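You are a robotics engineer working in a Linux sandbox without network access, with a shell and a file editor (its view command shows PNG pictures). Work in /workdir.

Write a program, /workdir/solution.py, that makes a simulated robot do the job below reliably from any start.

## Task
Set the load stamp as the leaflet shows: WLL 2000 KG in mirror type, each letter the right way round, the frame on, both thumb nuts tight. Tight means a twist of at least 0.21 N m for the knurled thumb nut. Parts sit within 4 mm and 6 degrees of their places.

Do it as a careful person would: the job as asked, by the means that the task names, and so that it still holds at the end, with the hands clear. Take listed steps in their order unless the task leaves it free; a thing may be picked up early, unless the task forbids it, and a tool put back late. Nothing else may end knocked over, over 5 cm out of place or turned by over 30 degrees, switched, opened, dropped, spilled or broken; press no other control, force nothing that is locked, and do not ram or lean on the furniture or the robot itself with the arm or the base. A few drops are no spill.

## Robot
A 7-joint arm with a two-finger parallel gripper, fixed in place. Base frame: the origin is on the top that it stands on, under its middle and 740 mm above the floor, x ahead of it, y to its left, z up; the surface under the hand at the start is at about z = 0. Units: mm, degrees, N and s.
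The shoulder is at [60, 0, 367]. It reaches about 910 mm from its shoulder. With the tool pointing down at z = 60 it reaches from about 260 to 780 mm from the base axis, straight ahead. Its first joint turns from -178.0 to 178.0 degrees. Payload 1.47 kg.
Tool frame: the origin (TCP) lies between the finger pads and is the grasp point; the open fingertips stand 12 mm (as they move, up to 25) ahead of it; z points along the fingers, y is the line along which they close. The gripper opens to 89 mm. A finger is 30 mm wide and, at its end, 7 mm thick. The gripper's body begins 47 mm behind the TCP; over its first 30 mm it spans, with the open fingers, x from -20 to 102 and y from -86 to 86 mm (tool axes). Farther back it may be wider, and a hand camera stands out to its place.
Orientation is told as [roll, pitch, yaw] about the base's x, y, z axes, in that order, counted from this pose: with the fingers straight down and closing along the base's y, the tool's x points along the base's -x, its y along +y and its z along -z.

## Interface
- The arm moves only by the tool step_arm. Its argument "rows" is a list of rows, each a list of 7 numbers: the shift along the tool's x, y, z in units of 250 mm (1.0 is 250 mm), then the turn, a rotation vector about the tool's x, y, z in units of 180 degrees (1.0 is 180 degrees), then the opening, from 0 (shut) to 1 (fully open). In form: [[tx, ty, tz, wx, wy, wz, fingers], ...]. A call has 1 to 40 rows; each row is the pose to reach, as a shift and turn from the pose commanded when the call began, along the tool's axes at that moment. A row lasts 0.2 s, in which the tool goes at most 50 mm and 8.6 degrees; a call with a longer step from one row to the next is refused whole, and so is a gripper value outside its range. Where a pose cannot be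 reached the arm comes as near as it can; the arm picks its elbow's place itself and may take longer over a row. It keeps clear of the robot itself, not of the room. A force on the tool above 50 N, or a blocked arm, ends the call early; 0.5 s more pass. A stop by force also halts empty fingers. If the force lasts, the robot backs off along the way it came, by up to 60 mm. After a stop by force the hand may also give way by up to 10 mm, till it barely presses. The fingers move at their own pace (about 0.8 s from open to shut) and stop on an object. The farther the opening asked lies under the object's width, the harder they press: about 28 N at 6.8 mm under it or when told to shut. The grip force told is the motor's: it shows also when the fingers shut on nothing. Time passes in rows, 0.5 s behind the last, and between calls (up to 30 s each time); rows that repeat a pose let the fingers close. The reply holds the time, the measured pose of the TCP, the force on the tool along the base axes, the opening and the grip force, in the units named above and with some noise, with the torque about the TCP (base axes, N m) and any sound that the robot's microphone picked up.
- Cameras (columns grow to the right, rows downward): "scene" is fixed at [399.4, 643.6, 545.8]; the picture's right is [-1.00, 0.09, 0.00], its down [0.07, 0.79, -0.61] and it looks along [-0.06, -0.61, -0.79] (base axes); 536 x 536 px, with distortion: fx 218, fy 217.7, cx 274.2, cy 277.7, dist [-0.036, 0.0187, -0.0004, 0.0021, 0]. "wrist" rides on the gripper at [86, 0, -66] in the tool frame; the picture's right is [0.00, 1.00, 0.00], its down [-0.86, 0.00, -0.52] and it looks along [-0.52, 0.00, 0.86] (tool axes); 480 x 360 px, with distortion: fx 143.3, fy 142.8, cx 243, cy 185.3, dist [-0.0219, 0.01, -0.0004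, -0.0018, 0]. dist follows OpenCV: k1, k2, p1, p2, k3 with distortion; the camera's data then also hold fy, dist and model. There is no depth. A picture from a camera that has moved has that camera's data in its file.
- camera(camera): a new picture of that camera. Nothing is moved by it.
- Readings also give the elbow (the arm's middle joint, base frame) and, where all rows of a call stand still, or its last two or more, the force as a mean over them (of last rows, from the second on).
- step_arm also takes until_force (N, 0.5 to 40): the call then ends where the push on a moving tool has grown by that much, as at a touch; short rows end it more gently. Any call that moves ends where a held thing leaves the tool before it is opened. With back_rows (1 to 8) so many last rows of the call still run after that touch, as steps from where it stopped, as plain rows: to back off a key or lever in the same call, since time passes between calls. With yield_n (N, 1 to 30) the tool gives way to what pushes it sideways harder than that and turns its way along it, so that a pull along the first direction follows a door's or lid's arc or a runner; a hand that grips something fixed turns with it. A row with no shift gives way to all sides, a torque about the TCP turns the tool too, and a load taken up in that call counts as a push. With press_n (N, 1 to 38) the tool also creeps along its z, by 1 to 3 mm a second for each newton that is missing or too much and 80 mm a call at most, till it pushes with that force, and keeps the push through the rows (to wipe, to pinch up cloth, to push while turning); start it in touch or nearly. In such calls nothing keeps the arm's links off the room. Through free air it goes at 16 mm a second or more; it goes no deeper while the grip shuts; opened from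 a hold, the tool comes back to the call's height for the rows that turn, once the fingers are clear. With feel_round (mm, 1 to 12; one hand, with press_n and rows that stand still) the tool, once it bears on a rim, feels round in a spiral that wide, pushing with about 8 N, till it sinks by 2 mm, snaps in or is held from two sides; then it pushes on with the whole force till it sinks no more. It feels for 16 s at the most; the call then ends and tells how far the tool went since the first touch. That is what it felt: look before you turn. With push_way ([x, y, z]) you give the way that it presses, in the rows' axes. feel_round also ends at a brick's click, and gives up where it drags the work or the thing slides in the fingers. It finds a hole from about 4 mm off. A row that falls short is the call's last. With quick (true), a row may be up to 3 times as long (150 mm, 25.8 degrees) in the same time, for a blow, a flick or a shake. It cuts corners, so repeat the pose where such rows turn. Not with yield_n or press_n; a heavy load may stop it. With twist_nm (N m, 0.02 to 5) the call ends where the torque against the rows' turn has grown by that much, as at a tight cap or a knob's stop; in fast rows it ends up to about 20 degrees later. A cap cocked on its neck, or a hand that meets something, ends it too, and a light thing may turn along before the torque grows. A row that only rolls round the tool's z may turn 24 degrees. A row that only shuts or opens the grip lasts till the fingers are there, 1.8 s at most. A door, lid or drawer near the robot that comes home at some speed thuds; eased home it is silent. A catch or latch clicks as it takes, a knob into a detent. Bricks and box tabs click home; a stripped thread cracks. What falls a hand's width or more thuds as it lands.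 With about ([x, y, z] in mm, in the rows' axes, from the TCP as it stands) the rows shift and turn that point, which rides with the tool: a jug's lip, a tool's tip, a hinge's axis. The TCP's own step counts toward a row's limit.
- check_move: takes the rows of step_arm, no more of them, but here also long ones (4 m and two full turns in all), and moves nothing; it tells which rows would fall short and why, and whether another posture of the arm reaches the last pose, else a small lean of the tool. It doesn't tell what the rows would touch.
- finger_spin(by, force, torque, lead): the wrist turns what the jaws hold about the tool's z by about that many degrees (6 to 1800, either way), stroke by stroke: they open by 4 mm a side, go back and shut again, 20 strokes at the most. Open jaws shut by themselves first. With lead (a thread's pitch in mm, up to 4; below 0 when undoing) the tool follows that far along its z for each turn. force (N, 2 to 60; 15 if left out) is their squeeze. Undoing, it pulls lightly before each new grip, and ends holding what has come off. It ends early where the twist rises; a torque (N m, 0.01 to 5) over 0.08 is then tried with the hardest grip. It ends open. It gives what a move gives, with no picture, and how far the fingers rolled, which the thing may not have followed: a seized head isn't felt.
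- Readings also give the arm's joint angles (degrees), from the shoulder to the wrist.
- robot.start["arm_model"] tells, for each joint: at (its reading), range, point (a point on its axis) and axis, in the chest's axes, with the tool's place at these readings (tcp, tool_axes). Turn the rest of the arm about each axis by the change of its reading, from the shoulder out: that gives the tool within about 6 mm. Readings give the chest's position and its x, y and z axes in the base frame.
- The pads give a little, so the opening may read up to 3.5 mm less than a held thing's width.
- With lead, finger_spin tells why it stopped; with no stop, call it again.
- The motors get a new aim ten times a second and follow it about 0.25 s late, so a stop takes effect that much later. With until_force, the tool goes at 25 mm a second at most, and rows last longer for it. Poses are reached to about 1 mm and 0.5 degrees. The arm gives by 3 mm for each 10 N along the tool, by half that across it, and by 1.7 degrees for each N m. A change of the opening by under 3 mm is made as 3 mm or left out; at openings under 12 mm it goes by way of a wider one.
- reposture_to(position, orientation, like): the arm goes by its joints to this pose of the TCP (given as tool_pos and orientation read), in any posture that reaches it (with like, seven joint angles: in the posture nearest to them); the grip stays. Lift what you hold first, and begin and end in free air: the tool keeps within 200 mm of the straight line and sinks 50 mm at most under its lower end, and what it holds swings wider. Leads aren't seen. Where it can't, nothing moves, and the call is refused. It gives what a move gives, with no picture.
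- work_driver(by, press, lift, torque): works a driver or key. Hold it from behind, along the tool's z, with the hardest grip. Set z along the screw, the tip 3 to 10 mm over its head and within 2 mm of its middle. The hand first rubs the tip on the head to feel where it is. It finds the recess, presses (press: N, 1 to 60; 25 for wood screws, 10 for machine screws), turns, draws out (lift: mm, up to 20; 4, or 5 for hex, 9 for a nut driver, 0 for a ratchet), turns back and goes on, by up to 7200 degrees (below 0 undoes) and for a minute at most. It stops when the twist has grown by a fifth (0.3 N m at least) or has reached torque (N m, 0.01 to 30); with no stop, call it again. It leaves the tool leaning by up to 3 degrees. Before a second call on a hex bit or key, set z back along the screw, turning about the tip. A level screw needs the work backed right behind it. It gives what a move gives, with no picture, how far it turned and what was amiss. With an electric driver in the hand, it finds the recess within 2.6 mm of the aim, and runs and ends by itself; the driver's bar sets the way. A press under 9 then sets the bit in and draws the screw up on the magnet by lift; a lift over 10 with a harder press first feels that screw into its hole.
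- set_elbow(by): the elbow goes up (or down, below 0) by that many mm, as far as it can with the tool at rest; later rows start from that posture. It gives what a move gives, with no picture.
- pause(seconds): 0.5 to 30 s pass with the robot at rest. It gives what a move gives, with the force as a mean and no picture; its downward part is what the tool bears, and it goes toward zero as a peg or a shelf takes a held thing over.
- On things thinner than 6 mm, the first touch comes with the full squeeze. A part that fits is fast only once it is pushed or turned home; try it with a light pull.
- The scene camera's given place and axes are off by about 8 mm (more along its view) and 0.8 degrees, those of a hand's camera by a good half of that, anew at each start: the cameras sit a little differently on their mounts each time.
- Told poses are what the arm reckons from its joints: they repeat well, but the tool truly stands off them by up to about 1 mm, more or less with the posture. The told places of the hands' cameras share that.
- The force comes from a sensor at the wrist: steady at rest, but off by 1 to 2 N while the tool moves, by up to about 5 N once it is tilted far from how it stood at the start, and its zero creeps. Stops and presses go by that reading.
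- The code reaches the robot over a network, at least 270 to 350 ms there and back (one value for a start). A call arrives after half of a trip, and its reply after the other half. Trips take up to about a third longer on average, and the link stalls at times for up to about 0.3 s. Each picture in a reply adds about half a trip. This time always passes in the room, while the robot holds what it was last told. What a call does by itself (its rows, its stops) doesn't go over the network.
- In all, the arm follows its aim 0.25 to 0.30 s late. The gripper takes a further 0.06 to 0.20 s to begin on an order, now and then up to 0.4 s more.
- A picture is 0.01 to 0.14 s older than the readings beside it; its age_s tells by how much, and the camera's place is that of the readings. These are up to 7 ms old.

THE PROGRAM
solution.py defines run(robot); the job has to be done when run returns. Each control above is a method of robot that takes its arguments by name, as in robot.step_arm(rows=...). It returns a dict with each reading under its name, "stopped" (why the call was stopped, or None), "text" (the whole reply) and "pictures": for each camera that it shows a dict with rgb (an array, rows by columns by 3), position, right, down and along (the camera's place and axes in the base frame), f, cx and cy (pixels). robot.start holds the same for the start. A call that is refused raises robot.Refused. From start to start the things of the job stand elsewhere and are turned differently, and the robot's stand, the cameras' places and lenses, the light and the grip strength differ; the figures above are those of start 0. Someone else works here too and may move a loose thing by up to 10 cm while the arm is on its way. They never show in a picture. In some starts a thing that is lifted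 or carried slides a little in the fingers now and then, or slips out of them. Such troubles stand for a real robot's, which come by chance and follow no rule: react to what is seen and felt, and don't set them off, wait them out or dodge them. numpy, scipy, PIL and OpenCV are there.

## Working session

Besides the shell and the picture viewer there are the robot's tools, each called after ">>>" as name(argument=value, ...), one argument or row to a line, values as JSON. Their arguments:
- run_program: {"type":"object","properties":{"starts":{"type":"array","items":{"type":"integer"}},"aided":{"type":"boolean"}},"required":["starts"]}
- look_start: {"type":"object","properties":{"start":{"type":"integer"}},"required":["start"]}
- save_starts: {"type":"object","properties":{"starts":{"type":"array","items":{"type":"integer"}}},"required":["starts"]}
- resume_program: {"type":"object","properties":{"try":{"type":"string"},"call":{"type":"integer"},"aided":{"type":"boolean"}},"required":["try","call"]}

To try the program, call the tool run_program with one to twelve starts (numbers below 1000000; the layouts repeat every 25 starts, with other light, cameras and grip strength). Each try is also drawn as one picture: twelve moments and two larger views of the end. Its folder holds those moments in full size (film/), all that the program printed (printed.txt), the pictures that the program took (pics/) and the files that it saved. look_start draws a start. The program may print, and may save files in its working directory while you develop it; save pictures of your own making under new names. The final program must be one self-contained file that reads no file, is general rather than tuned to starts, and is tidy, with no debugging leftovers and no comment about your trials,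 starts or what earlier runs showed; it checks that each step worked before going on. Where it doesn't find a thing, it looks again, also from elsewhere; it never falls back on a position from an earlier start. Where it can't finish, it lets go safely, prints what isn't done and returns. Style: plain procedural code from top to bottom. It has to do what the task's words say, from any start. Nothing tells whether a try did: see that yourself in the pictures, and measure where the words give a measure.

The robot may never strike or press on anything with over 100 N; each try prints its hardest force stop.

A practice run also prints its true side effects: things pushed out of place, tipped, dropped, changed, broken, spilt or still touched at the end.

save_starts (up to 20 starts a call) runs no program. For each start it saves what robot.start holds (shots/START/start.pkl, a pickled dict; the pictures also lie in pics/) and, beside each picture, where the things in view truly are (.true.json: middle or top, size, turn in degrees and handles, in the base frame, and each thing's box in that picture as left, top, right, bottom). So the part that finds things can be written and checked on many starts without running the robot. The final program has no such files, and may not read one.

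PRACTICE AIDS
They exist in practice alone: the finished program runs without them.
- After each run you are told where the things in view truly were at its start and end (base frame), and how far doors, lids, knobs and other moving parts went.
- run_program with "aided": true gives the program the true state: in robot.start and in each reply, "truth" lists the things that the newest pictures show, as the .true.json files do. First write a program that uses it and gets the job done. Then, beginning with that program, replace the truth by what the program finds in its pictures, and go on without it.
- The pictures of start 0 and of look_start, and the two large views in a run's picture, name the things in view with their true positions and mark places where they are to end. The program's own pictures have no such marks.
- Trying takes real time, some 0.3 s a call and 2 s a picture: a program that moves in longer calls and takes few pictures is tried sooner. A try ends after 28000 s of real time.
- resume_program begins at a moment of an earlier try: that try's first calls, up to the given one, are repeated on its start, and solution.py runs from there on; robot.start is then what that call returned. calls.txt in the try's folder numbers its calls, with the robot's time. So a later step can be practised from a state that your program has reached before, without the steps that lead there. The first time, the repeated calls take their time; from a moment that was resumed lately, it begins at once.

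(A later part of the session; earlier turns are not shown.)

```bash
cd /workdir && cat src/60_plan.py src/70_survey.py
```

```text
# ---------------------------------------------------------------- planning grasps

def way_in(goal):
    """The poses by which the open hand comes to a grasp: above it, behind it, at it."""
    behind = goal @ shift(0, 0, -30)
    return np.array([shift(0, 0, 45) @ behind, behind, goal])


def way_up(thing, pose):
    """The poses through which a thing is lifted. The frame is levelled, and drawn out from under the robot's stand."""
    if thing is not world.frame:
        return shift(0, 0, 60) @ pose[None]
    low = flat(*at(pose)[:2], yaw_of(pose), max(52, at(pose)[2] + 25))
    outs = np.array([shift(at(turn(Z, way) @ shift(far, 0, 0))) @ low for far in range(0, 151, 15) for way in range(0, 360, 30)])
    room = [clearance(moved(shift(0, 0, up) @ outs, shape("frame")), tall_boxes(), enough) for up, enough in ((0, 10), (30, 25))]
    out = outs[np.argmax(sum(room))]
    return np.array([shift(0, 0, 20) @ pose, low, out, shift(0, 0, 30) @ out])


def hand_room(goals, width, opening, others):
    """How far the hand keeps from the other boxes on its way to each grasp, while it shuts and as it lifts."""
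    wide, shut = joined(fingers(opening), palm(opening)), joined(fingers(width), palm(width))
    stages = [*[(pose, wide) for pose in way_in(goals)], (goals @ shift(0, 0, -14), wide), (goals, shut),
              (shift(0, 0, 25) @ goals, shut), (shift(0, 0, 60) @ goals, shut)]
    room = np.full(len(goals), 12.0)
    for poses, boxes in stages:
        left = room > 0
        room[left] = np.minimum(room[left], clearance(moved(poses[left], boxes), others, 12.0))
    return room


def reach_for(goals, others):
    """For each grasp, the arm's posture there and its awkwardness (infinite if the way in is out of reach)."""
    joints, costs = postures(goals, others)
    for poses in (*way_in(goals)[:2], shift(0, 0, 60) @ goals) if len(goals) else ():
        near, good = solve_joints(poses, joints, 12)
        swing = abs(near - joints).max(1)
        costs = costs + np.where(good & (arm_room(near, others) > 8), (swing / 50) ** 2, np.inf)
    return joints, costs


def easiest(goals, costs=0):
    """Which of the tool poses the arm reaches most easily from where it is, and in what posture."""
    joints, awkward = reach_for(goals, obstacles([arm.held], 0))
    costs = costs + awkward + abs(joints - arm.joints).max(1) / 200
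    if costs.min() == np.inf:
        raise Trouble("a place is out of reach")
    return costs.argmin(), joints[costs.argmin()]


def best_grasps(thing, holds, width, costs, groups):
    """The best clear grasp of each group of holds, as dicts, the best first."""
    others, goals = obstacles([thing], 0), thing["pose"] @ holds
    openings = np.array([width + 15, width + 9])
    rooms = np.array([hand_room(goals, width, opening, others) for opening in openings])
    totals = costs + np.where(rooms > 1.5, 2 / rooms.clip(1.5, 6), np.inf) + [[0], [0.25]]
    costs, openings = totals.min(0), openings[totals.argmin(0)]
    order = np.argsort(costs)[:np.isfinite(costs).sum()]
    order = order[np.unique(groups[order], return_index=True)[1]]
    joints, awkward = reach_for(goals[order], others)
    grasps = [{"hold": holds[k], "width": width, "opening": openings[k], "joints": posture, "cost": costs[k] + extra}
              for k, posture, extra in zip(order, joints, awkward) if extra < np.inf]
    return sorted(grasps, key=lambda grasp: grasp["cost"])


def hold_from_above(side, low, tilt, width):
    """A hold across a thing's y, tilted about that line, with the lowest corner of the fingers at the height low."""
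    corner = FINGER_WIDTH / 2 * np.sin(np.radians(abs(tilt)))
    return shift(side, 0, low + corner) @ turn(Y, tilt) @ shift(0, 0, tip(width)) @ DOWN


def setting_grasp(block, place):
    """A grasp across a standing block's body from which it can be set down at the place, or None."""
    options = list(itertools.product((0, 180), (-8, -4, 0, 4), (11, 14)))
    holds = np.array([shift(side, 0, low + tip(BODY)) @ turn(Z, flip) @ DOWN for flip, side, low in options])
    costs = reach_for(place @ holds, obstacles([block], 0))[1] + [abs(side) / 10 + low / 10 for _, side, low in options]
    return next(iter(best_grasps(block, holds, BODY, costs, np.array(options)[:, 0])), None)


def nut_grasp(nut):
    """A grasp from above across the head of a nut that stands on its hub, or None."""
    options = list(itertools.product(range(0, 360, 20), (0, -20, 20), (0, -4, 4), (2.5, 6)))
    holds = np.array([turn(Z, yaw) @ hold_from_above(side, low, tilt, NUT_WIDTH) for yaw, tilt, side, low in options])
    costs = np.array([abs(tilt) / 10 + abs(side) / 4 + low / 5 for _, tilt, side, low in options])
    return next(iter(best_grasps(nut, holds, NUT_WIDTH, costs, np.arange(len(holds)) // 6)), None)


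@functools.lru_cache(None)
def any_holds(kind, where, spin=0):
    """All holds across one pair of a part's faces: the holds, their width, their weakness and their groups."""
    w, top = WIDTH.get(kind, NUT_WIDTH) / 2, top_of(kind)
    closing, along_y, width, low, high = {
        "sides": (X, turn(Z, 90), 2 * w, (0, -11, 0), (0, 11, top - 1)),
        "body": (Y, np.eye(4), BODY, (-w, 0, FLANGE_TOP), (w, 0, top - 1)),
        "ends": (Z, turn(X, 90), top, (2 - w, -9, top / 2), (w - 2, 9, top / 2)),
        "flange": (Y, np.eye(4), FLANGE, (-w, 0, 0), (w, 0, FLANGE_TOP)),
        "knurl": (Y, np.eye(4), NUT_WIDTH, (-2, 0, HUB_HEIGHT + 0.5), (2, 0, top))}[where]
    face = np.array(list(itertools.product(*[np.arange(a, b + 0.1, 2) for a, b in zip(low, high)])))
    turns = np.array([shift(np.add(low, high) / 2) @ turn(closing, angle) @ along_y @ turn(Z, flip)
                      for angle in range(0, 360, 10) for flip in (0, 180)])
    sides, depths = (range(-12, 13, 2), (0, 1, 2.5, 5, 8)) if kind == "nut" else (range(-16, 17, 4), (-4, -2, 1, 4, 7, 10))
    slides = np.array([shift(side, 0, deep - tip(width)) for side in sides for deep in depths])
    holds, groups = (turns[:, None] @ slides).reshape(-1, 4, 4), np.repeat(np.arange(len(turns)), len(slides))
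    x, _, z = np.moveaxis(apply(inv(holds), face), -1, 0)
    area = 4.0 * ((abs(x) < 14) & (z < tip(width) - 1) & (z > tip(width) - 34)).sum(1)
    good = area >= min(32, 1.6 * len(face))
    if where == "body":
        good &= clearance(moved(holds, fingers(width)), tuple(boxes[1:] for boxes in shape(kind))) > 2.5
    return turn(Z, spin) @ holds[good], width, 130 / area[good] + 0.5 * (where == "ends"), groups[good]


def askew(block, holds, width, weakness, groups, angle):
    """The same holds, turned about the upright: the fingers then take the block by two edges or turn it square."""
    middle, radians = shift(0, 0, top_of(block["kind"]) / 2), np.radians(abs(angle))
    return (middle @ turn(block["pose"][2, :3], angle) @ inv(middle) @ holds,
            width * np.cos(radians) + FLANGE * np.sin(radians), weakness + radians, groups)


def free_spots(thing):
    """Bare places on the table within easy reach, the roomiest first, well apart and not just used."""
    ticks = np.arange(-640, 641, 20)
    points = np.array([(x, y, 0) for x, y in itertools.product(ticks + arm.points[0, 0], ticks)
                       if cv2.pointPolygonTest(world.table, (float(x), float(y)), False) > 0])
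    far = length(points[:, :2] - arm.points[0, :2])
    posts = np.array([shift(point[:2], 20) for point in points])[:, None], np.array([[1, 1, 19]])
    room = clearance(posts, obstacles([thing], -500), 90.0)
    merit = room - abs(far - 460) / 4 - length(points - at(world.holder["pose"])) / 15
    merit -= sum(100 * (length(points - used) < 70) for used in world.used[-3:])
    spots = []
    for k in np.argsort(-merit):
        if room[k] > 35 and len(spots) < 6 and all(length(points[k] - spot) > 80 for spot in spots):
            spots.append(points[k])
    return spots


def let_go_at(kind, lie, spot):
    """How low a part must come over the table. A nut may have a little way left when the fingers meet the table."""
    return rested(kind, lie, spot, 5 if kind == "nut" else 0)


def place_for(thing, grasp, lie, spots):
    """Where the thing can be put down in this attitude from this grasp: (cost, pose, posture), or None."""
    others, hold = obstacles([thing], 0), grasp["hold"]
    places, costs = [], []
    for (rank, spot), yaw in itertools.product(enumerate(spots), range(0, 360, 30)):
        places.append(let_go_at(thing["kind"], turn(Z, yaw) @ lie, spot))
        costs.append(0.15 * rank + 2 * (places[-1][:2, 2] @ unit(spot[:2] - arm.points[0, :2])) + 2 * length(lie[:2, 2]))
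    places, costs = np.reshape(places, (-1, 4, 4)), np.array(costs)
    clear = np.flatnonzero(hand_room(places @ hold, grasp["width"], grasp["width"] + 12, others) > 1.5)
    joints, awkward = reach_for(places[clear] @ hold, others)
    costs = costs[clear] + awkward + abs(joints[:, 6] - grasp["joints"][6]) / 300
    return (costs.min(), places[clear][costs.argmin()], joints[costs.argmin()]) if np.isfinite(costs).any() else None


def spun(kind, attitudes):
    """The attitudes, and those that differ from them only by a turn that leaves the part's shape as it is."""
    return [attitude @ turn(Z, spin) for attitude in attitudes for spin in range(0, 360, 20 if kind == "nut" else 180)]


def nearest_lie(part):
    """The way of resting on a level top that is nearest to the part's attitude."""
    choices = spun(part["kind"], lies(part["kind"]))
    return max(choices, key=lambda lie: lie[2, :3] @ part["pose"][2, :3] - 1e-6 * length(rotvec(lie)))


def grasps_towards(part, lie, holds, width, weakness, groups):
    """The grasps among the holds that also keep the hand off the table once the part is in the given attitude."""
    ends = let_go_at(part["kind"], lie, Z) @ holds
    good = (lean_of(part["pose"] @ holds, -Z) < 76) & (lean_of(ends, -Z) < 81) & (abs(ends[:, 2, 1]) < 0.2)
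    good[good] = clearance(moved(ends[good], joined(fingers(width), palm(width + 12))), shape("table")) > 1.5
    return best_grasps(part, holds[good], width, (weakness + (lean_of(ends, -Z) / 50) ** 2)[good], groups[good])


def plan_shift(part):
    """A grasp and a place that bring a part nearer to standing free: (grasp, pose, posture), or None."""
    kind, spots = part["kind"], free_spots(part)
    if kind == "nut":  # it settles by itself from 20 degrees off its hub and from 10 degrees off its rim
        square = [any_holds(kind, "knurl", spin) for spin in range(0, 180, 20)]
        slope, upright, halfway = 0.2, spun(kind, [turn(Y, 20)]), spun(kind, [turn(Y, 100)])
    else:
        square = [any_holds(kind, where) for where in ("sides", "body", "ends", "flange")]
        slope, upright, halfway = 0.5, [np.eye(4)], spun(kind, lies(kind)[1:3])
    square = [holds for holds in square if abs((part["pose"] @ holds[0][0])[2, 1]) < slope]
    skew = [askew(part, *holds, angle) for holds in square for angle in (-40, -20, 20, 40)]
    stages = [(halfway if lean_of(part["pose"]) > 130 else upright, square),
              ([nearest_lie(part)], square), ([nearest_lie(part)], skew)]
    for targets, choices in stages:
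        options = [(grasp, lie) for lie in targets for holds in choices for grasp in grasps_towards(part, lie, *holds)]
        plans = []
        for grasp, lie in sorted(options, key=lambda option: option[0]["cost"]):
            place = place_for(part, grasp, lie, spots)
            plans += [(grasp["cost"] + place[0], grasp, *place[1:])] if place else []
            if len(plans) == 3:
                break
        if plans:
            return min(plans, key=lambda plan: plan[0])[1:]
    return None

# ---------------------------------------------------------------- taking stock

def find_holder_and_frame():
    """Looks from high above, first where the hand starts and then farther round, till both are seen."""
    around = shift(arm.points[0, :2], 0)
    around = around @ turn(Z, np.degrees(np.arctan2(*(at(arm.pose) - at(around))[1::-1])))
    views = []
    for angles in ((-40, 0, 40), (80, 120), (-80, -120)):
        for k, angle in enumerate(angles):
            views += look_down(around @ turn(Z, angle), [(330, 0), (560, 0)][::(-1) ** k], 430)
        middle = np.mean([eye_of(view) for view in views], 0) * [1, 1, 0]
        _, rgb, seen = mosaic(views, middle, 400, 8)
        tints = chroma(rgb)[seen]
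        world.wood = np.median(tints[tints[:, 1] < np.median(tints[:, 1]) + 0.05], 0)
        holder, holder_share = match_patches("holder", views, middle, 100 + 70 * len(views), HOLDER_TOP)
        frame, frame_share = match_patches("frame", views, at(holder), 400, REST_TOP + FRAME_THICK, range(0, 180, 3))
        if holder_share > 0.5 and frame_share > 0.35:
            world.holder = {"kind": "holder", "pose": holder}
            world.frame = {"kind": "frame", "pose": shift(0, 0, REST_TOP) @ frame}
            world.things += [world.holder, world.frame]
            return views
    raise Trouble("the holder and the frame are not to be seen")


def find_leaflet_and_boards(views):
    """Finds the leaflet beyond the holder's handle and a board beyond each of its ends."""
    holder = world.holder["pose"]
    yaw = round(yaw_of(holder))
    for spots in ([(-200, 90), (200, 90)], [(300, 0), (0, 150), (-300, 0)]):
        views = views + look_down(holder, spots, 390)
        leaflet, share = match_patches("leaflet", views, at(holder @ shift(0, 300, 0)), 160, 0, range(yaw - 30, yaw + 31, 2))
        if share > 0.5:
            break
    else:
        raise Trouble("the leaflet is not to be seen")
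    world.things.append({"kind": "leaflet", "pose": leaflet})
    for end in (-300, 300):
        board, share = match_patches("board", views, at(holder @ shift(end, 0, 0)), 160, BOARD_TOP, range(yaw - 45, yaw + 46, 2))
        world.things += [{"kind": "board", "pose": board}] * bool(share > 0.45)


def sweep(offset=0):
    """Pictures of the whole working area."""
    spots = [(x + offset, y - offset) for k, x in enumerate((-370, -125, 125, 370)) for y in (-190, -20, 150)[::(-1) ** k]]
    return look_down(world.holder["pose"], spots, 250)


def calibrate():
    """Measures the holder, the frame and the boards, and with them how the camera sits on the hand."""
    views, pair = [], [world.holder, world.frame]
    for thing, x, height, yaw in ((1, 70, 170, 90), (1, -70, 170, 270), (1, 0, 220, 180),
                                  (0, 0, 220, 0), (0, -70, 170, 90), (0, 70, 170, 270)):
        yaws = yaw_of(world.holder["pose"]) + yaw + np.array([-30, 0, 30])
        views += look_down(pair[thing]["pose"], [(x, 0)], height, yaws=yaws)
    fit_edges(pair, views, (14, 10, 6, 4, 2), calibrate=True)
    views += sweep()
    if fit_edges(pair, views, (2, 1.5), calibrate=True) < 300:
        raise Trouble("the edges of the holder and the frame do not agree between the pictures")
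    fit_edges(known("board"), views, (8, 4, 2))
    world.things.append({"kind": "rest", "pose": shift(0, 0, -REST_TOP) @ world.frame["pose"]})
    return views


def middle_of(thing):
    return apply(thing["pose"], [(0, 0, top_of(thing["kind"]) / 2)])[0]


def is_free(point, without, margin):
    """Whether a point lies clear of the known things, but for those of the given kinds."""
    return clearance((shift(point)[None], np.ones((1, 3))), obstacles(known(*without), -9))[0] > margin


def same(one, other):
    """Whether two findings are of one thing in one pose."""
    between = inv(one["pose"]) @ other["pose"]
    turned = lean_of(between) if one["kind"] in SYMMETRIC else length(rotvec(between))
    return one["kind"] == other["kind"] and length(middle_of(one) - middle_of(other)) < 3 and turned < 10


def inspect(sort, point, expected=None):
    """Looks closely at a spot; the block or nut that is there, if any, becomes known."""
    point = np.array([*point[:2], ground_at(point) + 12])
    views = look_round(point)
    if not views:
        return None
    part = read_part(views, point, KINDS[sort])
    if length((middle_of(part) - point)[:2]) > 9:
        part = best_first([part, read_part(views, middle_of(part), KINDS[sort])])[0]
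    least = (38 if part["kind"] in ("blank", "nut") else 65) * (0.5 if expected and same(part, expected) else 1)
    if part["score"] < least or not is_free(middle_of(part), LARGE, 2):
        return None
    world.things.append(part)
    return part


def loose(kind):
    """The known parts of a kind that are not in their place yet; a block that doesn't stand may be of any kind."""
    standing = [part for part in known(kind) if not part.get("set") and lean_of(part["pose"]) < 45]
    others = [part for part in known(*KINDS[sort_of(kind)]) if lean_of(part["pose"]) > 6]
    return best_first(standing) or sorted(others, key=lambda part: part["kind"] != kind)


def take_stock(views, middle, half, wanted=None, height=14):
    """Inspects the clear spots in the views that nothing explains, and faint ones till a wanted kind is found."""
    spots = likely_spots(views, np.array([*middle[:2], height]), half)
    clear = [spot for spot in spots if spot[0] > 0.22 and is_free(spot[2], ["board"], 1)]
    faint = [spot for spot in spots if spot[1] == sort_of(wanted)
             and not any(spot is other for other in clear) and is_free(spot[2], LARGE, 6)]
    faint = sorted(faint, key=lambda spot: length(spot[2] - world.last_seen) / 200 - spot[0])[:6]
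    while clear or (faint and not loose(wanted)):
        clear.sort(key=lambda spot: length(spot[2] - at(arm.pose)))
        _, sort, point = (clear or faint).pop(0)
        if is_free([*point[:2], ground_at(point) + 8], LARGE, 3):
            inspect(sort, point)


def search(kind):
    """Looks for a part unless one is known: round the place where something was lost, then everywhere, then afresh."""
    if not loose(kind):
        grip(WIDE)
        near = [(-70, -70), (70, -70), (70, 70), (-70, 70)]
        take_stock(look_down(shift(world.last_seen[:2], 0), near, 230), world.last_seen, 200, kind)
    if not loose(kind):
        take_stock(sweep(), at(world.holder["pose"]), 600, kind)
    if not loose(kind):
        measure_holder()
        world.things = [thing for thing in world.things if thing.get("set") or thing["kind"] not in (*WIDTH, "nut")]
        take_stock(sweep(60), at(world.holder["pose"]), 600, kind, 22)
    if not loose(kind):
        raise Trouble(f"no {kind} is to be found")


def survey():
    """Finds everything on the table."""
    world.mount, world.rounds, world.unseen = np.eye(4), 0, 275
    world.things, world.line, world.used = [], [], []
    move(shift(0, 0, max(0, 340 - at(arm.pose)[2])) @ arm.aim)
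    find_leaflet_and_boards(find_holder_and_frame())
    world.unseen, world.last_seen = BOARD_TOP + FACE + 2.5, at(world.holder["pose"])
    take_stock(calibrate(), world.last_seen, 600)
    feet = [apply(thing["pose"], [(x, y, 0) for x in (-85, 85) for y in (-120, 120)]) for thing in known("board")]
    feet += [at(thing["pose"]) for thing in world.things] + [np.zeros(3)]
    world.table = cv2.convexHull(np.float32(np.vstack(feet)[:, :2]))
```

```bash
cd /workdir && cat src/75_hands.py src/80_job.py
```

```text
# ---------------------------------------------------------------- picking up and putting down

def is_there(thing):
    """Whether a new picture shows the thing where it is believed to be."""
    view, pose = snap(), thing["pose"]
    if thing is world.frame:
        return fit_edges([thing], [view], (4, 2, 1.5), (5, 5, 0, 0, 0, 3)) > 50 and length(at(thing["pose"]) - at(pose)) < 3
    shifts = np.array(list(itertools.product(range(-8, 9), repeat=2)))
    scores, turned = agreement(thing["kind"], np.array([pose, pose @ turn(Z, 180)]), [clue_maps(view, middle_of(thing))], shifts)
    near = length(shifts) < 3.5
    return (scores.max() > max(25, 0.3 * thing["score"]) and near[scores.argmax()]
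            and (scores.max() > turned[near].max() or thing["kind"] in SYMMETRIC or lean_of(pose) > 45))


def look_again(thing):
    """Replaces what is believed of a thing by what close pictures show in its place, if anything."""
    forget(thing)
    grip(WIDE)
    return find_frame() if thing is world.frame else inspect(sort_of(thing["kind"]), middle_of(thing), thing)


def confirm(thing):
    """Makes sure of a thing that is in doubt."""
    believed, found = dict(thing), look_again(thing)
    if not (found and same(found, believed)):
        raise Trouble(f"the {thing['kind']} is not where it was")
    forget(found)
    world.things.append(thing)


def pick_up(thing, grasp, leeway=2.4):
    """Takes and lifts a thing, if it is still there and is as wide in the fingers as it should be."""
    for look_first in (True, False):
        above, behind, goal = way_in(thing["pose"] @ grasp["hold"])
        grip(grasp["opening"])
        travel(above, grasp["joints"])
        if not look_first or is_there(thing):
            break
        confirm(thing)
    above, behind, goal = way_in(thing["pose"] @ grasp["hold"])
    move(behind, until_force=8)
    if touch(goal, 6, 3, pace=5) > 3 or grip(0) < 9 or abs(arm.reply["opening"] - grasp["width"]) > leeway:
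        grip(grasp["opening"])
        move(behind, above)
        forget(thing)
        arm.failed.append(grasp["joints"])
        raise Trouble(f"the fingers did not close on the {thing['kind']}")
    arm.held, arm.hold, arm.width = thing, grasp["hold"], arm.reply["opening"]
    move(*(way_up(thing, thing["pose"]) @ arm.hold), pace=20, spin=5)


def height_over(place):
    return at(arm.held["pose"])[2] - at(place)[2]


def lower_onto(place, expected=8):
    """Lowers the held thing till it bears; tells how high over the place that is."""
    move(shift(0, 0, 20) @ place @ arm.hold, until_force=6)
    touch(shift(0, 0, -8) @ place @ arm.hold, 3, 8 + expected)
    return height_over(place)


def feel_into(place, near, force, spiral):
    """Feels the held thing into its place if it bears higher than near; tells whether it is then that far down."""
    height = height_over(place)
    for _ in range(2):
        if height > near:
            move(arm.aim, rest=10, press_n=force, feel_round=spiral, push_way=(-arm.aim[2, :3]).tolist())
            height = height_over(place)
            swing_to(arm.pose, arm.joints)
    return abs(height) <= near


def release(place):
    arm.held["pose"], arm.held = place, None
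    grip(arm.width + 12)


def put_down(place, joints):
    thing, way = arm.held, way_up(arm.held, place)[::-1] @ arm.hold
    travel(way[0], joints)
    move(*way)
    lower_onto(place)
    release(place)
    world.used.append(at(place))
    move(*way_in(arm.aim)[1::-1])
    look_again(thing)


def either_way_round(place):
    """The place for the held frame, either end first, that the arm reaches more easily, and the posture for it."""
    places = np.array([place, place @ turn(Z, 180)])
    best, joints = easiest(places @ arm.hold)
    return places[best], joints


def put_aside():
    """Puts the held thing down as it is: the frame on its rest, anything else on a bare part of the table."""
    thing, grasp = arm.held, {"hold": arm.hold, "width": arm.width, "joints": arm.joints}
    if thing is world.frame:
        return put_down(*either_way_round(known("rest")[0]["pose"] @ shift(0, 0, REST_TOP)))
    plan = place_for(thing, grasp, nearest_lie(thing), free_spots(thing))
    if not plan:
        raise Trouble(f"there is no room to put the {thing['kind']} down")
    put_down(*plan[1:])


def rise(height):
    """Lifts the hand by up to this much, as far as there is room above it."""
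    poses = np.array([shift(0, 0, up) @ arm.aim for up in np.linspace(0, np.clip(height, 0, 70), 8)])
    room = clearance(moved(poses, load_boxes()), tall_boxes(), 8.0)
    move(poses[np.cumprod(room >= room[0]).sum() - 1], pace=10)


def let_go():
    """Frees the hand after a trouble: what it still holds is put down safely, and is to be looked for anew."""
    thing, arm.held = arm.held, None
    if thing:
        forget(thing)
    if thing and arm.reply["opening"] > 6 and grip(0) > 6:
        arm.held, arm.width = thing, arm.reply["opening"]
        rise(90 - at(thing["pose"])[2])
        put_aside()
    rise(120 - at(arm.pose)[2])


def shift_part(part):
    """Brings a part, or else one that is in its way, to a free spot, standing if that can be done at once."""
    others = [other for other in known(*LINE, "nut") if not other.get("set") and length(at(other["pose"]) - at(part["pose"])) < 80]
    for thing in [part] + [other for other in others if other is not part]:
        plan = plan_shift(thing)
        if plan:
            pick_up(thing, plan[0], 20)
            put_down(*plan[1:])
            return True
    return False


def take_part(kind, grasp_for):
    """Picks up a standing part of the kind; one that lies, leans or stands badly is shifted first."""
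    for _ in range(8):
        search(kind)
        options = [(part, lean_of(part["pose"]) < 4 and grasp_for(part)) for part in loose(kind)]
        part, grasp = min(options, key=lambda option: option[1]["cost"] if option[1] else np.inf)
        if (grasp and grasp["cost"] < 9) or not any(shift_part(part) for part, _ in options):
            break
    if not grasp:
        raise Trouble(f"the fingers cannot get at the {kind}")
    pick_up(part, grasp)
    return part

# ---------------------------------------------------------------- setting the line

def on_holder(x, z):
    return world.holder["pose"] @ shift(x, 0, z)


def slot(n):
    """How far along the holder the middle of the line's nth block belongs."""
    return POCKET_END - sum(WIDTH[kind] for kind in LINE[:n]) - WIDTH[LINE[n]] / 2


def move_holder(pose):
    """Takes a new pose for the holder, and so for all that is set on it."""
    change = pose @ inv(world.holder["pose"])
    for thing in world.things:
        if thing.get("set") or thing is world.holder:
            thing["pose"] = change @ thing["pose"]


def holder_face():
    """What shows the holder's place: its own top, or the frame once that covers it."""
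    return world.frame if world.frame.get("set") else world.holder


def holder_stays():
    """Whether a new picture shows the holder where it was."""
    view, face = snap(), holder_face()
    which, pixels, normals = find_edges(view, face, 3, obstacles([face], 0))
    expected = project(view, apply(face["pose"], outline(face["kind"])[0][which]))[0]
    agreeing = abs(((pixels - expected) * normals).sum(1)) < 1.3
    return agreeing.sum() > max(15, 0.6 * len(which))


def measure_holder():
    """Looks at the holder from both ends, after seeking it from higher up if it is not where it was."""
    face = holder_face()
    for _ in range(3):
        before, views = face["pose"], look_down(world.holder["pose"], [(-90, 0), (90, 0)], 190)
        agreeing = fit_edges([face], views, (8, 4, 2, 1.5), (3, 3, 0, 0, 0, 2))
        change, face["pose"] = face["pose"] @ inv(before), before
        if agreeing > 110:
            return move_holder(change @ world.holder["pose"])
        views = look_down(world.holder["pose"], [(-120, 0), (120, 0)], 330)
        found, share = match_patches("stamp" if face is world.frame else "holder", views, at(before), 200, HOLDER_TOP)
        move_holder(found if share > 0.4 else world.holder["pose"])
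    raise Trouble("the holder is not to be seen")


def in_pocket(block):
    """Whether a block stands square in the pocket, the right way round."""
    pose = inv(world.holder["pose"]) @ block["pose"]
    turned = min(abs(yaw_of(pose)), 180 - abs(yaw_of(pose)) if block["kind"] in SYMMETRIC else 180)
    return turned < 8 and lean_of(pose) < 6 and (abs(at(pose) - POCKET_FLOOR * Z) < (POCKET_END, 2.5, 3)).all()


def carry_over(x, z, yaw=0, joints=None):
    """Takes the held thing to above a place on the holder, makes sure that the holder is still there, and tells the place."""
    travel(on_holder(x, z + 65) @ turn(Z, yaw) @ arm.hold, joints)
    if not holder_stays():
        measure_holder()
        travel(on_holder(x, z + 65) @ turn(Z, yaw) @ arm.hold, joints)
    return on_holder(x, z) @ turn(Z, yaw)


def leave_in_pocket(x, spiral):
    """Lets the held block go in the pocket, feeling it in if it bears high. In doubt, it is looked at."""
    block, place = arm.held, on_holder(x, POCKET_FLOOR)
    doubt = not feel_into(place, 3.5, 8, spiral)
    release(place)
    move(shift(0, 0, 55) @ arm.aim)
    if doubt:
        confirm(block)


def bring_block(kind, x):
    """Lets a block into the pocket at x, where there is room for the fingers."""
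    block = take_part(kind, lambda block: setting_grasp(block, on_holder(x, POCKET_FLOOR)))
    if lower_onto(carry_over(x, POCKET_FLOOR), expected=11) > 19:
        raise Trouble(f"something is in the way of the {kind}")
    leave_in_pocket(x, 3)
    return block


def bring_last_block(kind, x):
    """Stands the block on the holder's end, takes it anew by its rear, slides it up to the line and presses it in."""
    stage = -POCKET_END - 11
    block = take_part(kind, lambda block: setting_grasp(block, on_holder(stage, HOLDER_TOP)))
    if lower_onto(carry_over(stage, HOLDER_TOP)) > 14:
        raise Trouble(f"something is in the way of the {kind}")
    release(on_holder(stage, HOLDER_TOP))
    hold = shift(-5, 0, 11 + tip(BODY)) @ shift(-at(arm.hold)) @ arm.hold
    move(block["pose"] @ hold)
    arm.width = grip(0)
    arm.held, arm.hold = block, hold
    move(shift(0, 0, 2) @ arm.aim)
    touch(on_holder(x + 8, HOLDER_TOP + 2) @ hold, 2.5, 15)
    touch(shift(0, 0, POCKET_FLOOR - HOLDER_TOP - 5) @ arm.aim, 5, 5)
    leave_in_pocket(x, 2)
    return block


def push_home(block, x):
    """Pushes a block along the pocket with the shut fingers; tells whether it met the one before it at x."""
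    start = apply(inv(world.holder["pose"]), [at(block["pose"])])[0, 0] - 8
    behind = shift(-WIDTH[block["kind"]] / 2 - FINGER_WIDTH / 2, 0, HOLDER_TOP + 2.5 + tip(0))
    hands = np.array([behind @ DOWN, behind @ turn(Z, 180) @ DOWN])
    best, joints = easiest(on_holder(start, 0) @ hands)
    hand = hands[best]
    grip(0)
    travel(on_holder(start, 35) @ hand, joints)
    if touch(on_holder(start, 0) @ hand, 6, 2, pace=6) > 2:
        closed = False
    else:
        closed = abs(touch(on_holder(x + 5, 0) @ hand, 4, 7.5) - 5) < 2.5
    back = shift(-8 * world.holder["pose"][:3, 0]) @ arm.aim
    move(back, shift(0, 0, 60) @ back)
    return closed


def add_block(n):
    """Adds the nth block to the line, closed up to the one before it, and checks it."""
    kind, x, last = LINE[n], slot(n), n == len(LINE) - 1
    search(kind)
    block = next(filter(in_pocket, loose(kind)), None) or (bring_last_block(kind, x) if last else bring_block(kind, x - GAP))
    closed = last or push_home(block, x)
    block["pose"] = on_holder(x, POCKET_FLOOR)
    grip(WIDE)
    if not (closed and (kind == "blank" or is_there(block))):
        confirm(block)
    block["set"] = True
    world.line.append(block)


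def set_block(n):
    """Sets the line up to its nth block. After repeated troubles, the block before it is looked at and set anew."""
    if world.attempt % 4 == 3 and world.line:
        look_again(world.line[-1])
    for k in range(len(world.line), n + 1):
        add_block(k)


# ---------------------------------------------------------------- the frame

def measure_frame(pose, reaches, give, rolls=(0,)):
    """Fits the frame, from this pose on, to pictures of its ends from both sides; tells whether they show it."""
    views = [view for x, y in ((-80, -70), (-80, 70), (80, 70), (80, -70))
             for view in look(at(pose @ shift(x, 0, 0)), at(pose @ shift(x, y, 0)) + 150 * Z)]
    fits = [{"kind": "frame", "pose": pose @ turn(X, roll)} for roll in rolls]
    for fit in fits:
        fit["score"] = fit_edges([fit], views, reaches, give)
    world.frame.update(best_first(fits)[0])
    return world.frame["score"] > 150


def find_frame():
    """Finds the frame, however it lies: first round the place where it was, then in a wider ring."""
    frame, views = world.frame, []
    around = shift(at(frame["pose"])[:2], 0)
    for spots in ([(0, 0)], [(-170, -170), (170, -170), (170, 170), (-170, 170)]):
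        views += look_down(around, spots, 330)
        pose, share = match_patches("frame", views, at(around), 300, REST_TOP, range(0, 180, 3))
        if share > 0.3 and measure_frame(shift(0, 0, 16) @ pose, (20, 14, 10, 6, 4, 2, 1.5), (9, 9, 12, 4, 4, 5), (0, -50, 50)):
            sunk = -apply(frame["pose"], oblong(146, FRAME_WIDTH / 2, 0))[:, 2].min()
            frame["pose"] = shift(0, 0, max(0, sunk)) @ frame["pose"]
            world.things.append(frame)
            return frame
    raise Trouble("the frame is not to be found")


def frame_offsets():
    """How far the frame's holes are from their seats at the most: sideways and in height."""
    holes = apply(inv(on_holder(0, FRAME_SEAT)) @ world.frame["pose"], [(STUD_AT, 0, 0), (-STUD_AT, 0, 0)])
    offsets = abs(holes) - STUD_AT * X
    return length(offsets[:, :2]).max(), offsets[:, 2].max()


def frame_is_seated():
    """Whether new pictures show the frame lying flat on the holder, over the studs."""
    forget(world.frame)
    grip(WIDE)
    if not measure_frame(on_holder(0, FRAME_SEAT), (6, 4, 2, 1.5), (2, 2, 4, 0, 2, 1)) or max(frame_offsets()) > 3:
        return False
    world.frame.update(pose=on_holder(0, FRAME_SEAT), set=True)
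    world.things.append(world.frame)
    return True


def press_frame_down():
    """Presses on both ends of the frame with the shut fingers, between the window and the stud."""
    grip(0)
    for x in (108, -108):
        goals = on_holder(x, FRAME_SEAT + FRAME_THICK + tip(0)) @ np.array([turn(Z, 90), turn(Z, -90)]) @ DOWN
        best, joints = easiest(goals)
        travel(shift(0, 0, 60) @ goals[best], joints)
        touch(shift(0, 0, -4) @ goals[best], 10, 5)
        move(shift(0, 0, 60) @ goals[best])


def measure_frame_in_hand():
    frame = arm.held
    agreeing = fit_edges([frame], [snap()], (20, 14, 9, 5, 2, 1.5), (6, 0, 4, 0, 5, 0), shift(-at(arm.pose)) @ arm.pose)
    if agreeing < 25:
        raise Trouble("the frame does not sit square in the fingers")
    arm.hold = inv(frame["pose"]) @ arm.pose


def frame_grasps(width, rails, rolls):
    """Grasps across the whole frame or across one of its rails, the best first. The tips may go right down to the table."""
    options = list(itertools.product(rails, rolls, (0, 180), (0, -15, 15, -25, 25), (0, -15, 15, -35, 35), (-4, -1, 1.7)))
    holds = np.array([shift(0, rail, 0) @ turn(X, roll) @ turn(Z, flip) @ hold_from_above(side, low, tilt, width)
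                      for rail, roll, flip, tilt, side, low in options])
    costs = np.array([(abs(roll) + abs(tilt) + abs(side)) / 6 + low for _, roll, _, tilt, side, low in options])
    grasps = best_grasps(world.frame, holds, width, costs, np.arange(len(holds)) // 3)
    return [dict(grasp, hold=grasp["hold"] @ shift(0, 0, 1.7)) for grasp in grasps]


def take_frame():
    """Takes the frame across its width; where there is no room for that, it is first shifted by a rail."""
    if not frame_grasps(FRAME_WIDTH, [0], [0]):
        rail = (FRAME_WIDTH - RAIL) / 2
        for grasp in frame_grasps(RAIL, (-rail, rail), (0, -20, 20, -40, 40))[:1]:
            pick_up(world.frame, grasp, 4)
            put_aside()
    for grasp in frame_grasps(FRAME_WIDTH, [0], [0]):
        return pick_up(world.frame, grasp)
    raise Trouble("the fingers cannot get at the frame")


def lower_frame():
    """Lowers the held frame over the studs and the line, and lets it go once it is down."""
    seat, joints = either_way_round(on_holder(0, FRAME_SEAT))
    travel(shift(0, 0, 60) @ seat @ arm.hold, joints)
    measure_frame_in_hand()
    for along, yaw in ((0, 0), (0, 0.4), (0, -0.4), (1.5, 0), (-1.5, 0), (0, 0.9), (0, -0.9)):
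        aimed = seat @ flat(along, 0, yaw)
        move(shift(0, 0, 34) @ aimed @ arm.hold, rest=1, until_force=15)
        measure_frame_in_hand()
        move(shift(0, 0, 26) @ aimed @ arm.hold, rest=1, until_force=6)
        touch(aimed @ arm.hold, 4, 25)
        if feel_into(seat, 7, 8, 2):
            touch(shift(0, 0, -height_over(seat) - 1) @ arm.aim, 5, 9)
            release(seat)
            return move(shift(0, 0, 70) @ arm.aim)
    raise Trouble("the frame does not go onto the studs")


def put_frame_on():
    grip(WIDE)
    if not known("frame"):
        find_frame()
    aside, above = frame_offsets()
    if aside > 60:
        measure_holder()
    if aside > 3 or above > STUD_TOP - FRAME_SEAT - 3:
        take_frame()
        lower_frame()
    if not frame_is_seated():
        press_frame_down()
        if not frame_is_seated():
            raise Trouble("the frame is not seated")


# ---------------------------------------------------------------- the nuts

def over_stud(x, z, hold):
    """The easiest clear turn for a nut in this hold to sit on the stud, and the arm's posture for it."""
    goals = np.array([on_holder(x, z) @ turn(Z, yaw) @ hold for yaw in range(0, 360, 30)])
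    room = hand_room(goals, NUT_WIDTH, NUT_WIDTH + 12, obstacles(known("nut"), 0))
    best, joints = easiest(goals, np.where(room > 1, 0, np.inf))
    return 30 * best, joints


def put_nut_on(x):
    """Lets a nut down over the stud at x, to where the thread begins."""
    nut = take_part("nut", nut_grasp)
    place = carry_over(x, THREAD_TOP, *over_stud(x, THREAD_TOP, arm.hold))
    lower_onto(place, expected=11)
    if not feel_into(place, 4, 6, 4):
        raise Trouble("the nut does not go onto the stud")
    release(place)
    move(shift(0, 0, 50) @ arm.aim)
    return nut


def come_over_nut(x, hold, opening):
    """Brings the open hand over the stud at x; tells the tool's pose for this hold on a nut that is down."""
    yaw, joints = over_stud(x, NUT_SEAT, hold)
    goal = on_holder(x, NUT_SEAT) @ turn(Z, yaw) @ hold
    grip(opening)
    travel(shift(0, 0, 45) @ goal, joints)
    return goal


def stands_twist(idle):
    """Turns the gripped nut slowly; tells whether the twist, counted from the idle reading, rose to tight."""
    move(arm.aim @ turn(Z, 15), spin=0.5, twist_nm=max(0.05, TIGHT + idle - arm.reply["torque"][2]))
    return "torque" in (arm.reply["stopped"] or "")


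def run_nut_down(nut, x):
    """Turns the nut on till it resists, then tries it with a firm grip; tells whether it stood that twist."""
    goal = come_over_nut(x, hold_from_above(0, HUB_HEIGHT, 0, NUT_WIDTH), NUT_WIDTH + 12)
    resisted = stood = False
    for _ in range(10):
        blocked = touch(flat(*at(goal)[:2], yaw_of(arm.aim @ DOWN), at(goal)[2]) @ DOWN, 6, 3, pace=5) > 3
        idle = arm.reply["torque"][2]
        gripped = not blocked and abs(grip(0) - NUT_WIDTH) < 3.5
        stood = gripped and resisted and stands_twist(idle)
        if gripped and not stood:
            resisted = note(arm.robot.finger_spin(by=720, force=25, torque=TIGHT, lead=NUT_PITCH), True)["stopped"]
        grip(NUT_WIDTH + 12)
        if stood or not gripped:
            break
    move(shift(0, 0, 45) @ arm.aim)
    if not gripped:
        forget(nut)
    return stood


def nut_is_down(x):
    """Whether the fingertips, on both sides of the stud, feel the nut's head as low as it sits on the frame."""
    opening = STUD_WIDTH + 7
    goal = come_over_nut(x, hold_from_above(0, NUT_HEIGHT, 0, opening), opening)
    height = touch(shift(0, 0, -6) @ goal, 4, 8) - 6
    move(shift(0, 0, 45) @ goal)
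    return abs(height) < 2.5


def fasten(x):
    """Puts a nut on the stud at x, unless one is there, and tightens it."""
    def on_stud(nut):
        return length((at(nut["pose"]) - at(on_holder(x, 0)))[:2]) < 6 and lean_of(nut["pose"]) < 15

    if not any(map(on_stud, known("nut"))):
        search("nut")
    nut = next(filter(on_stud, known("nut")), None) or put_nut_on(x)
    nut["set"] = True
    grip(WIDE)
    measure_holder()
    if not run_nut_down(nut, x):
        raise Trouble("the nut does not come tight")
    if not nut_is_down(x):
        raise Trouble("the nut is not down on the frame")


# ---------------------------------------------------------------- the job

STEPS = [("finding the parts", survey),
         *[(f"setting block {n + 1} ({kind})", set_block, n) for n, kind in enumerate(LINE)],
         ("putting the frame on", put_frame_on),
         ("tightening the first nut", fasten, STUD_AT),
         ("tightening the second nut", fasten, -STUD_AT)]


def insist(name, step, *arguments):
    """Does a step; after a trouble it frees the hand and begins the step again. Tells whether the step was done."""
    for world.attempt in range(12):
        try:
            if world.attempt:
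                let_go()
            step(*arguments)
            return True
        except Exception as trouble:
            print(f"Trouble in {name}: {trouble}.")
    return False


def run(robot):
    learn_arm(robot)
    world.lens_in_hand = inv(arm.pose) @ view_of(robot.start["pictures"]["wrist"]).told
    left = list(itertools.dropwhile(lambda step: insist(*step), STEPS))
    insist("clearing the hand", let_go)
    print("Not done: " + ", ".join(step[0] for step in left) + "." if left else "The stamp is set and both nuts are tight.")
```

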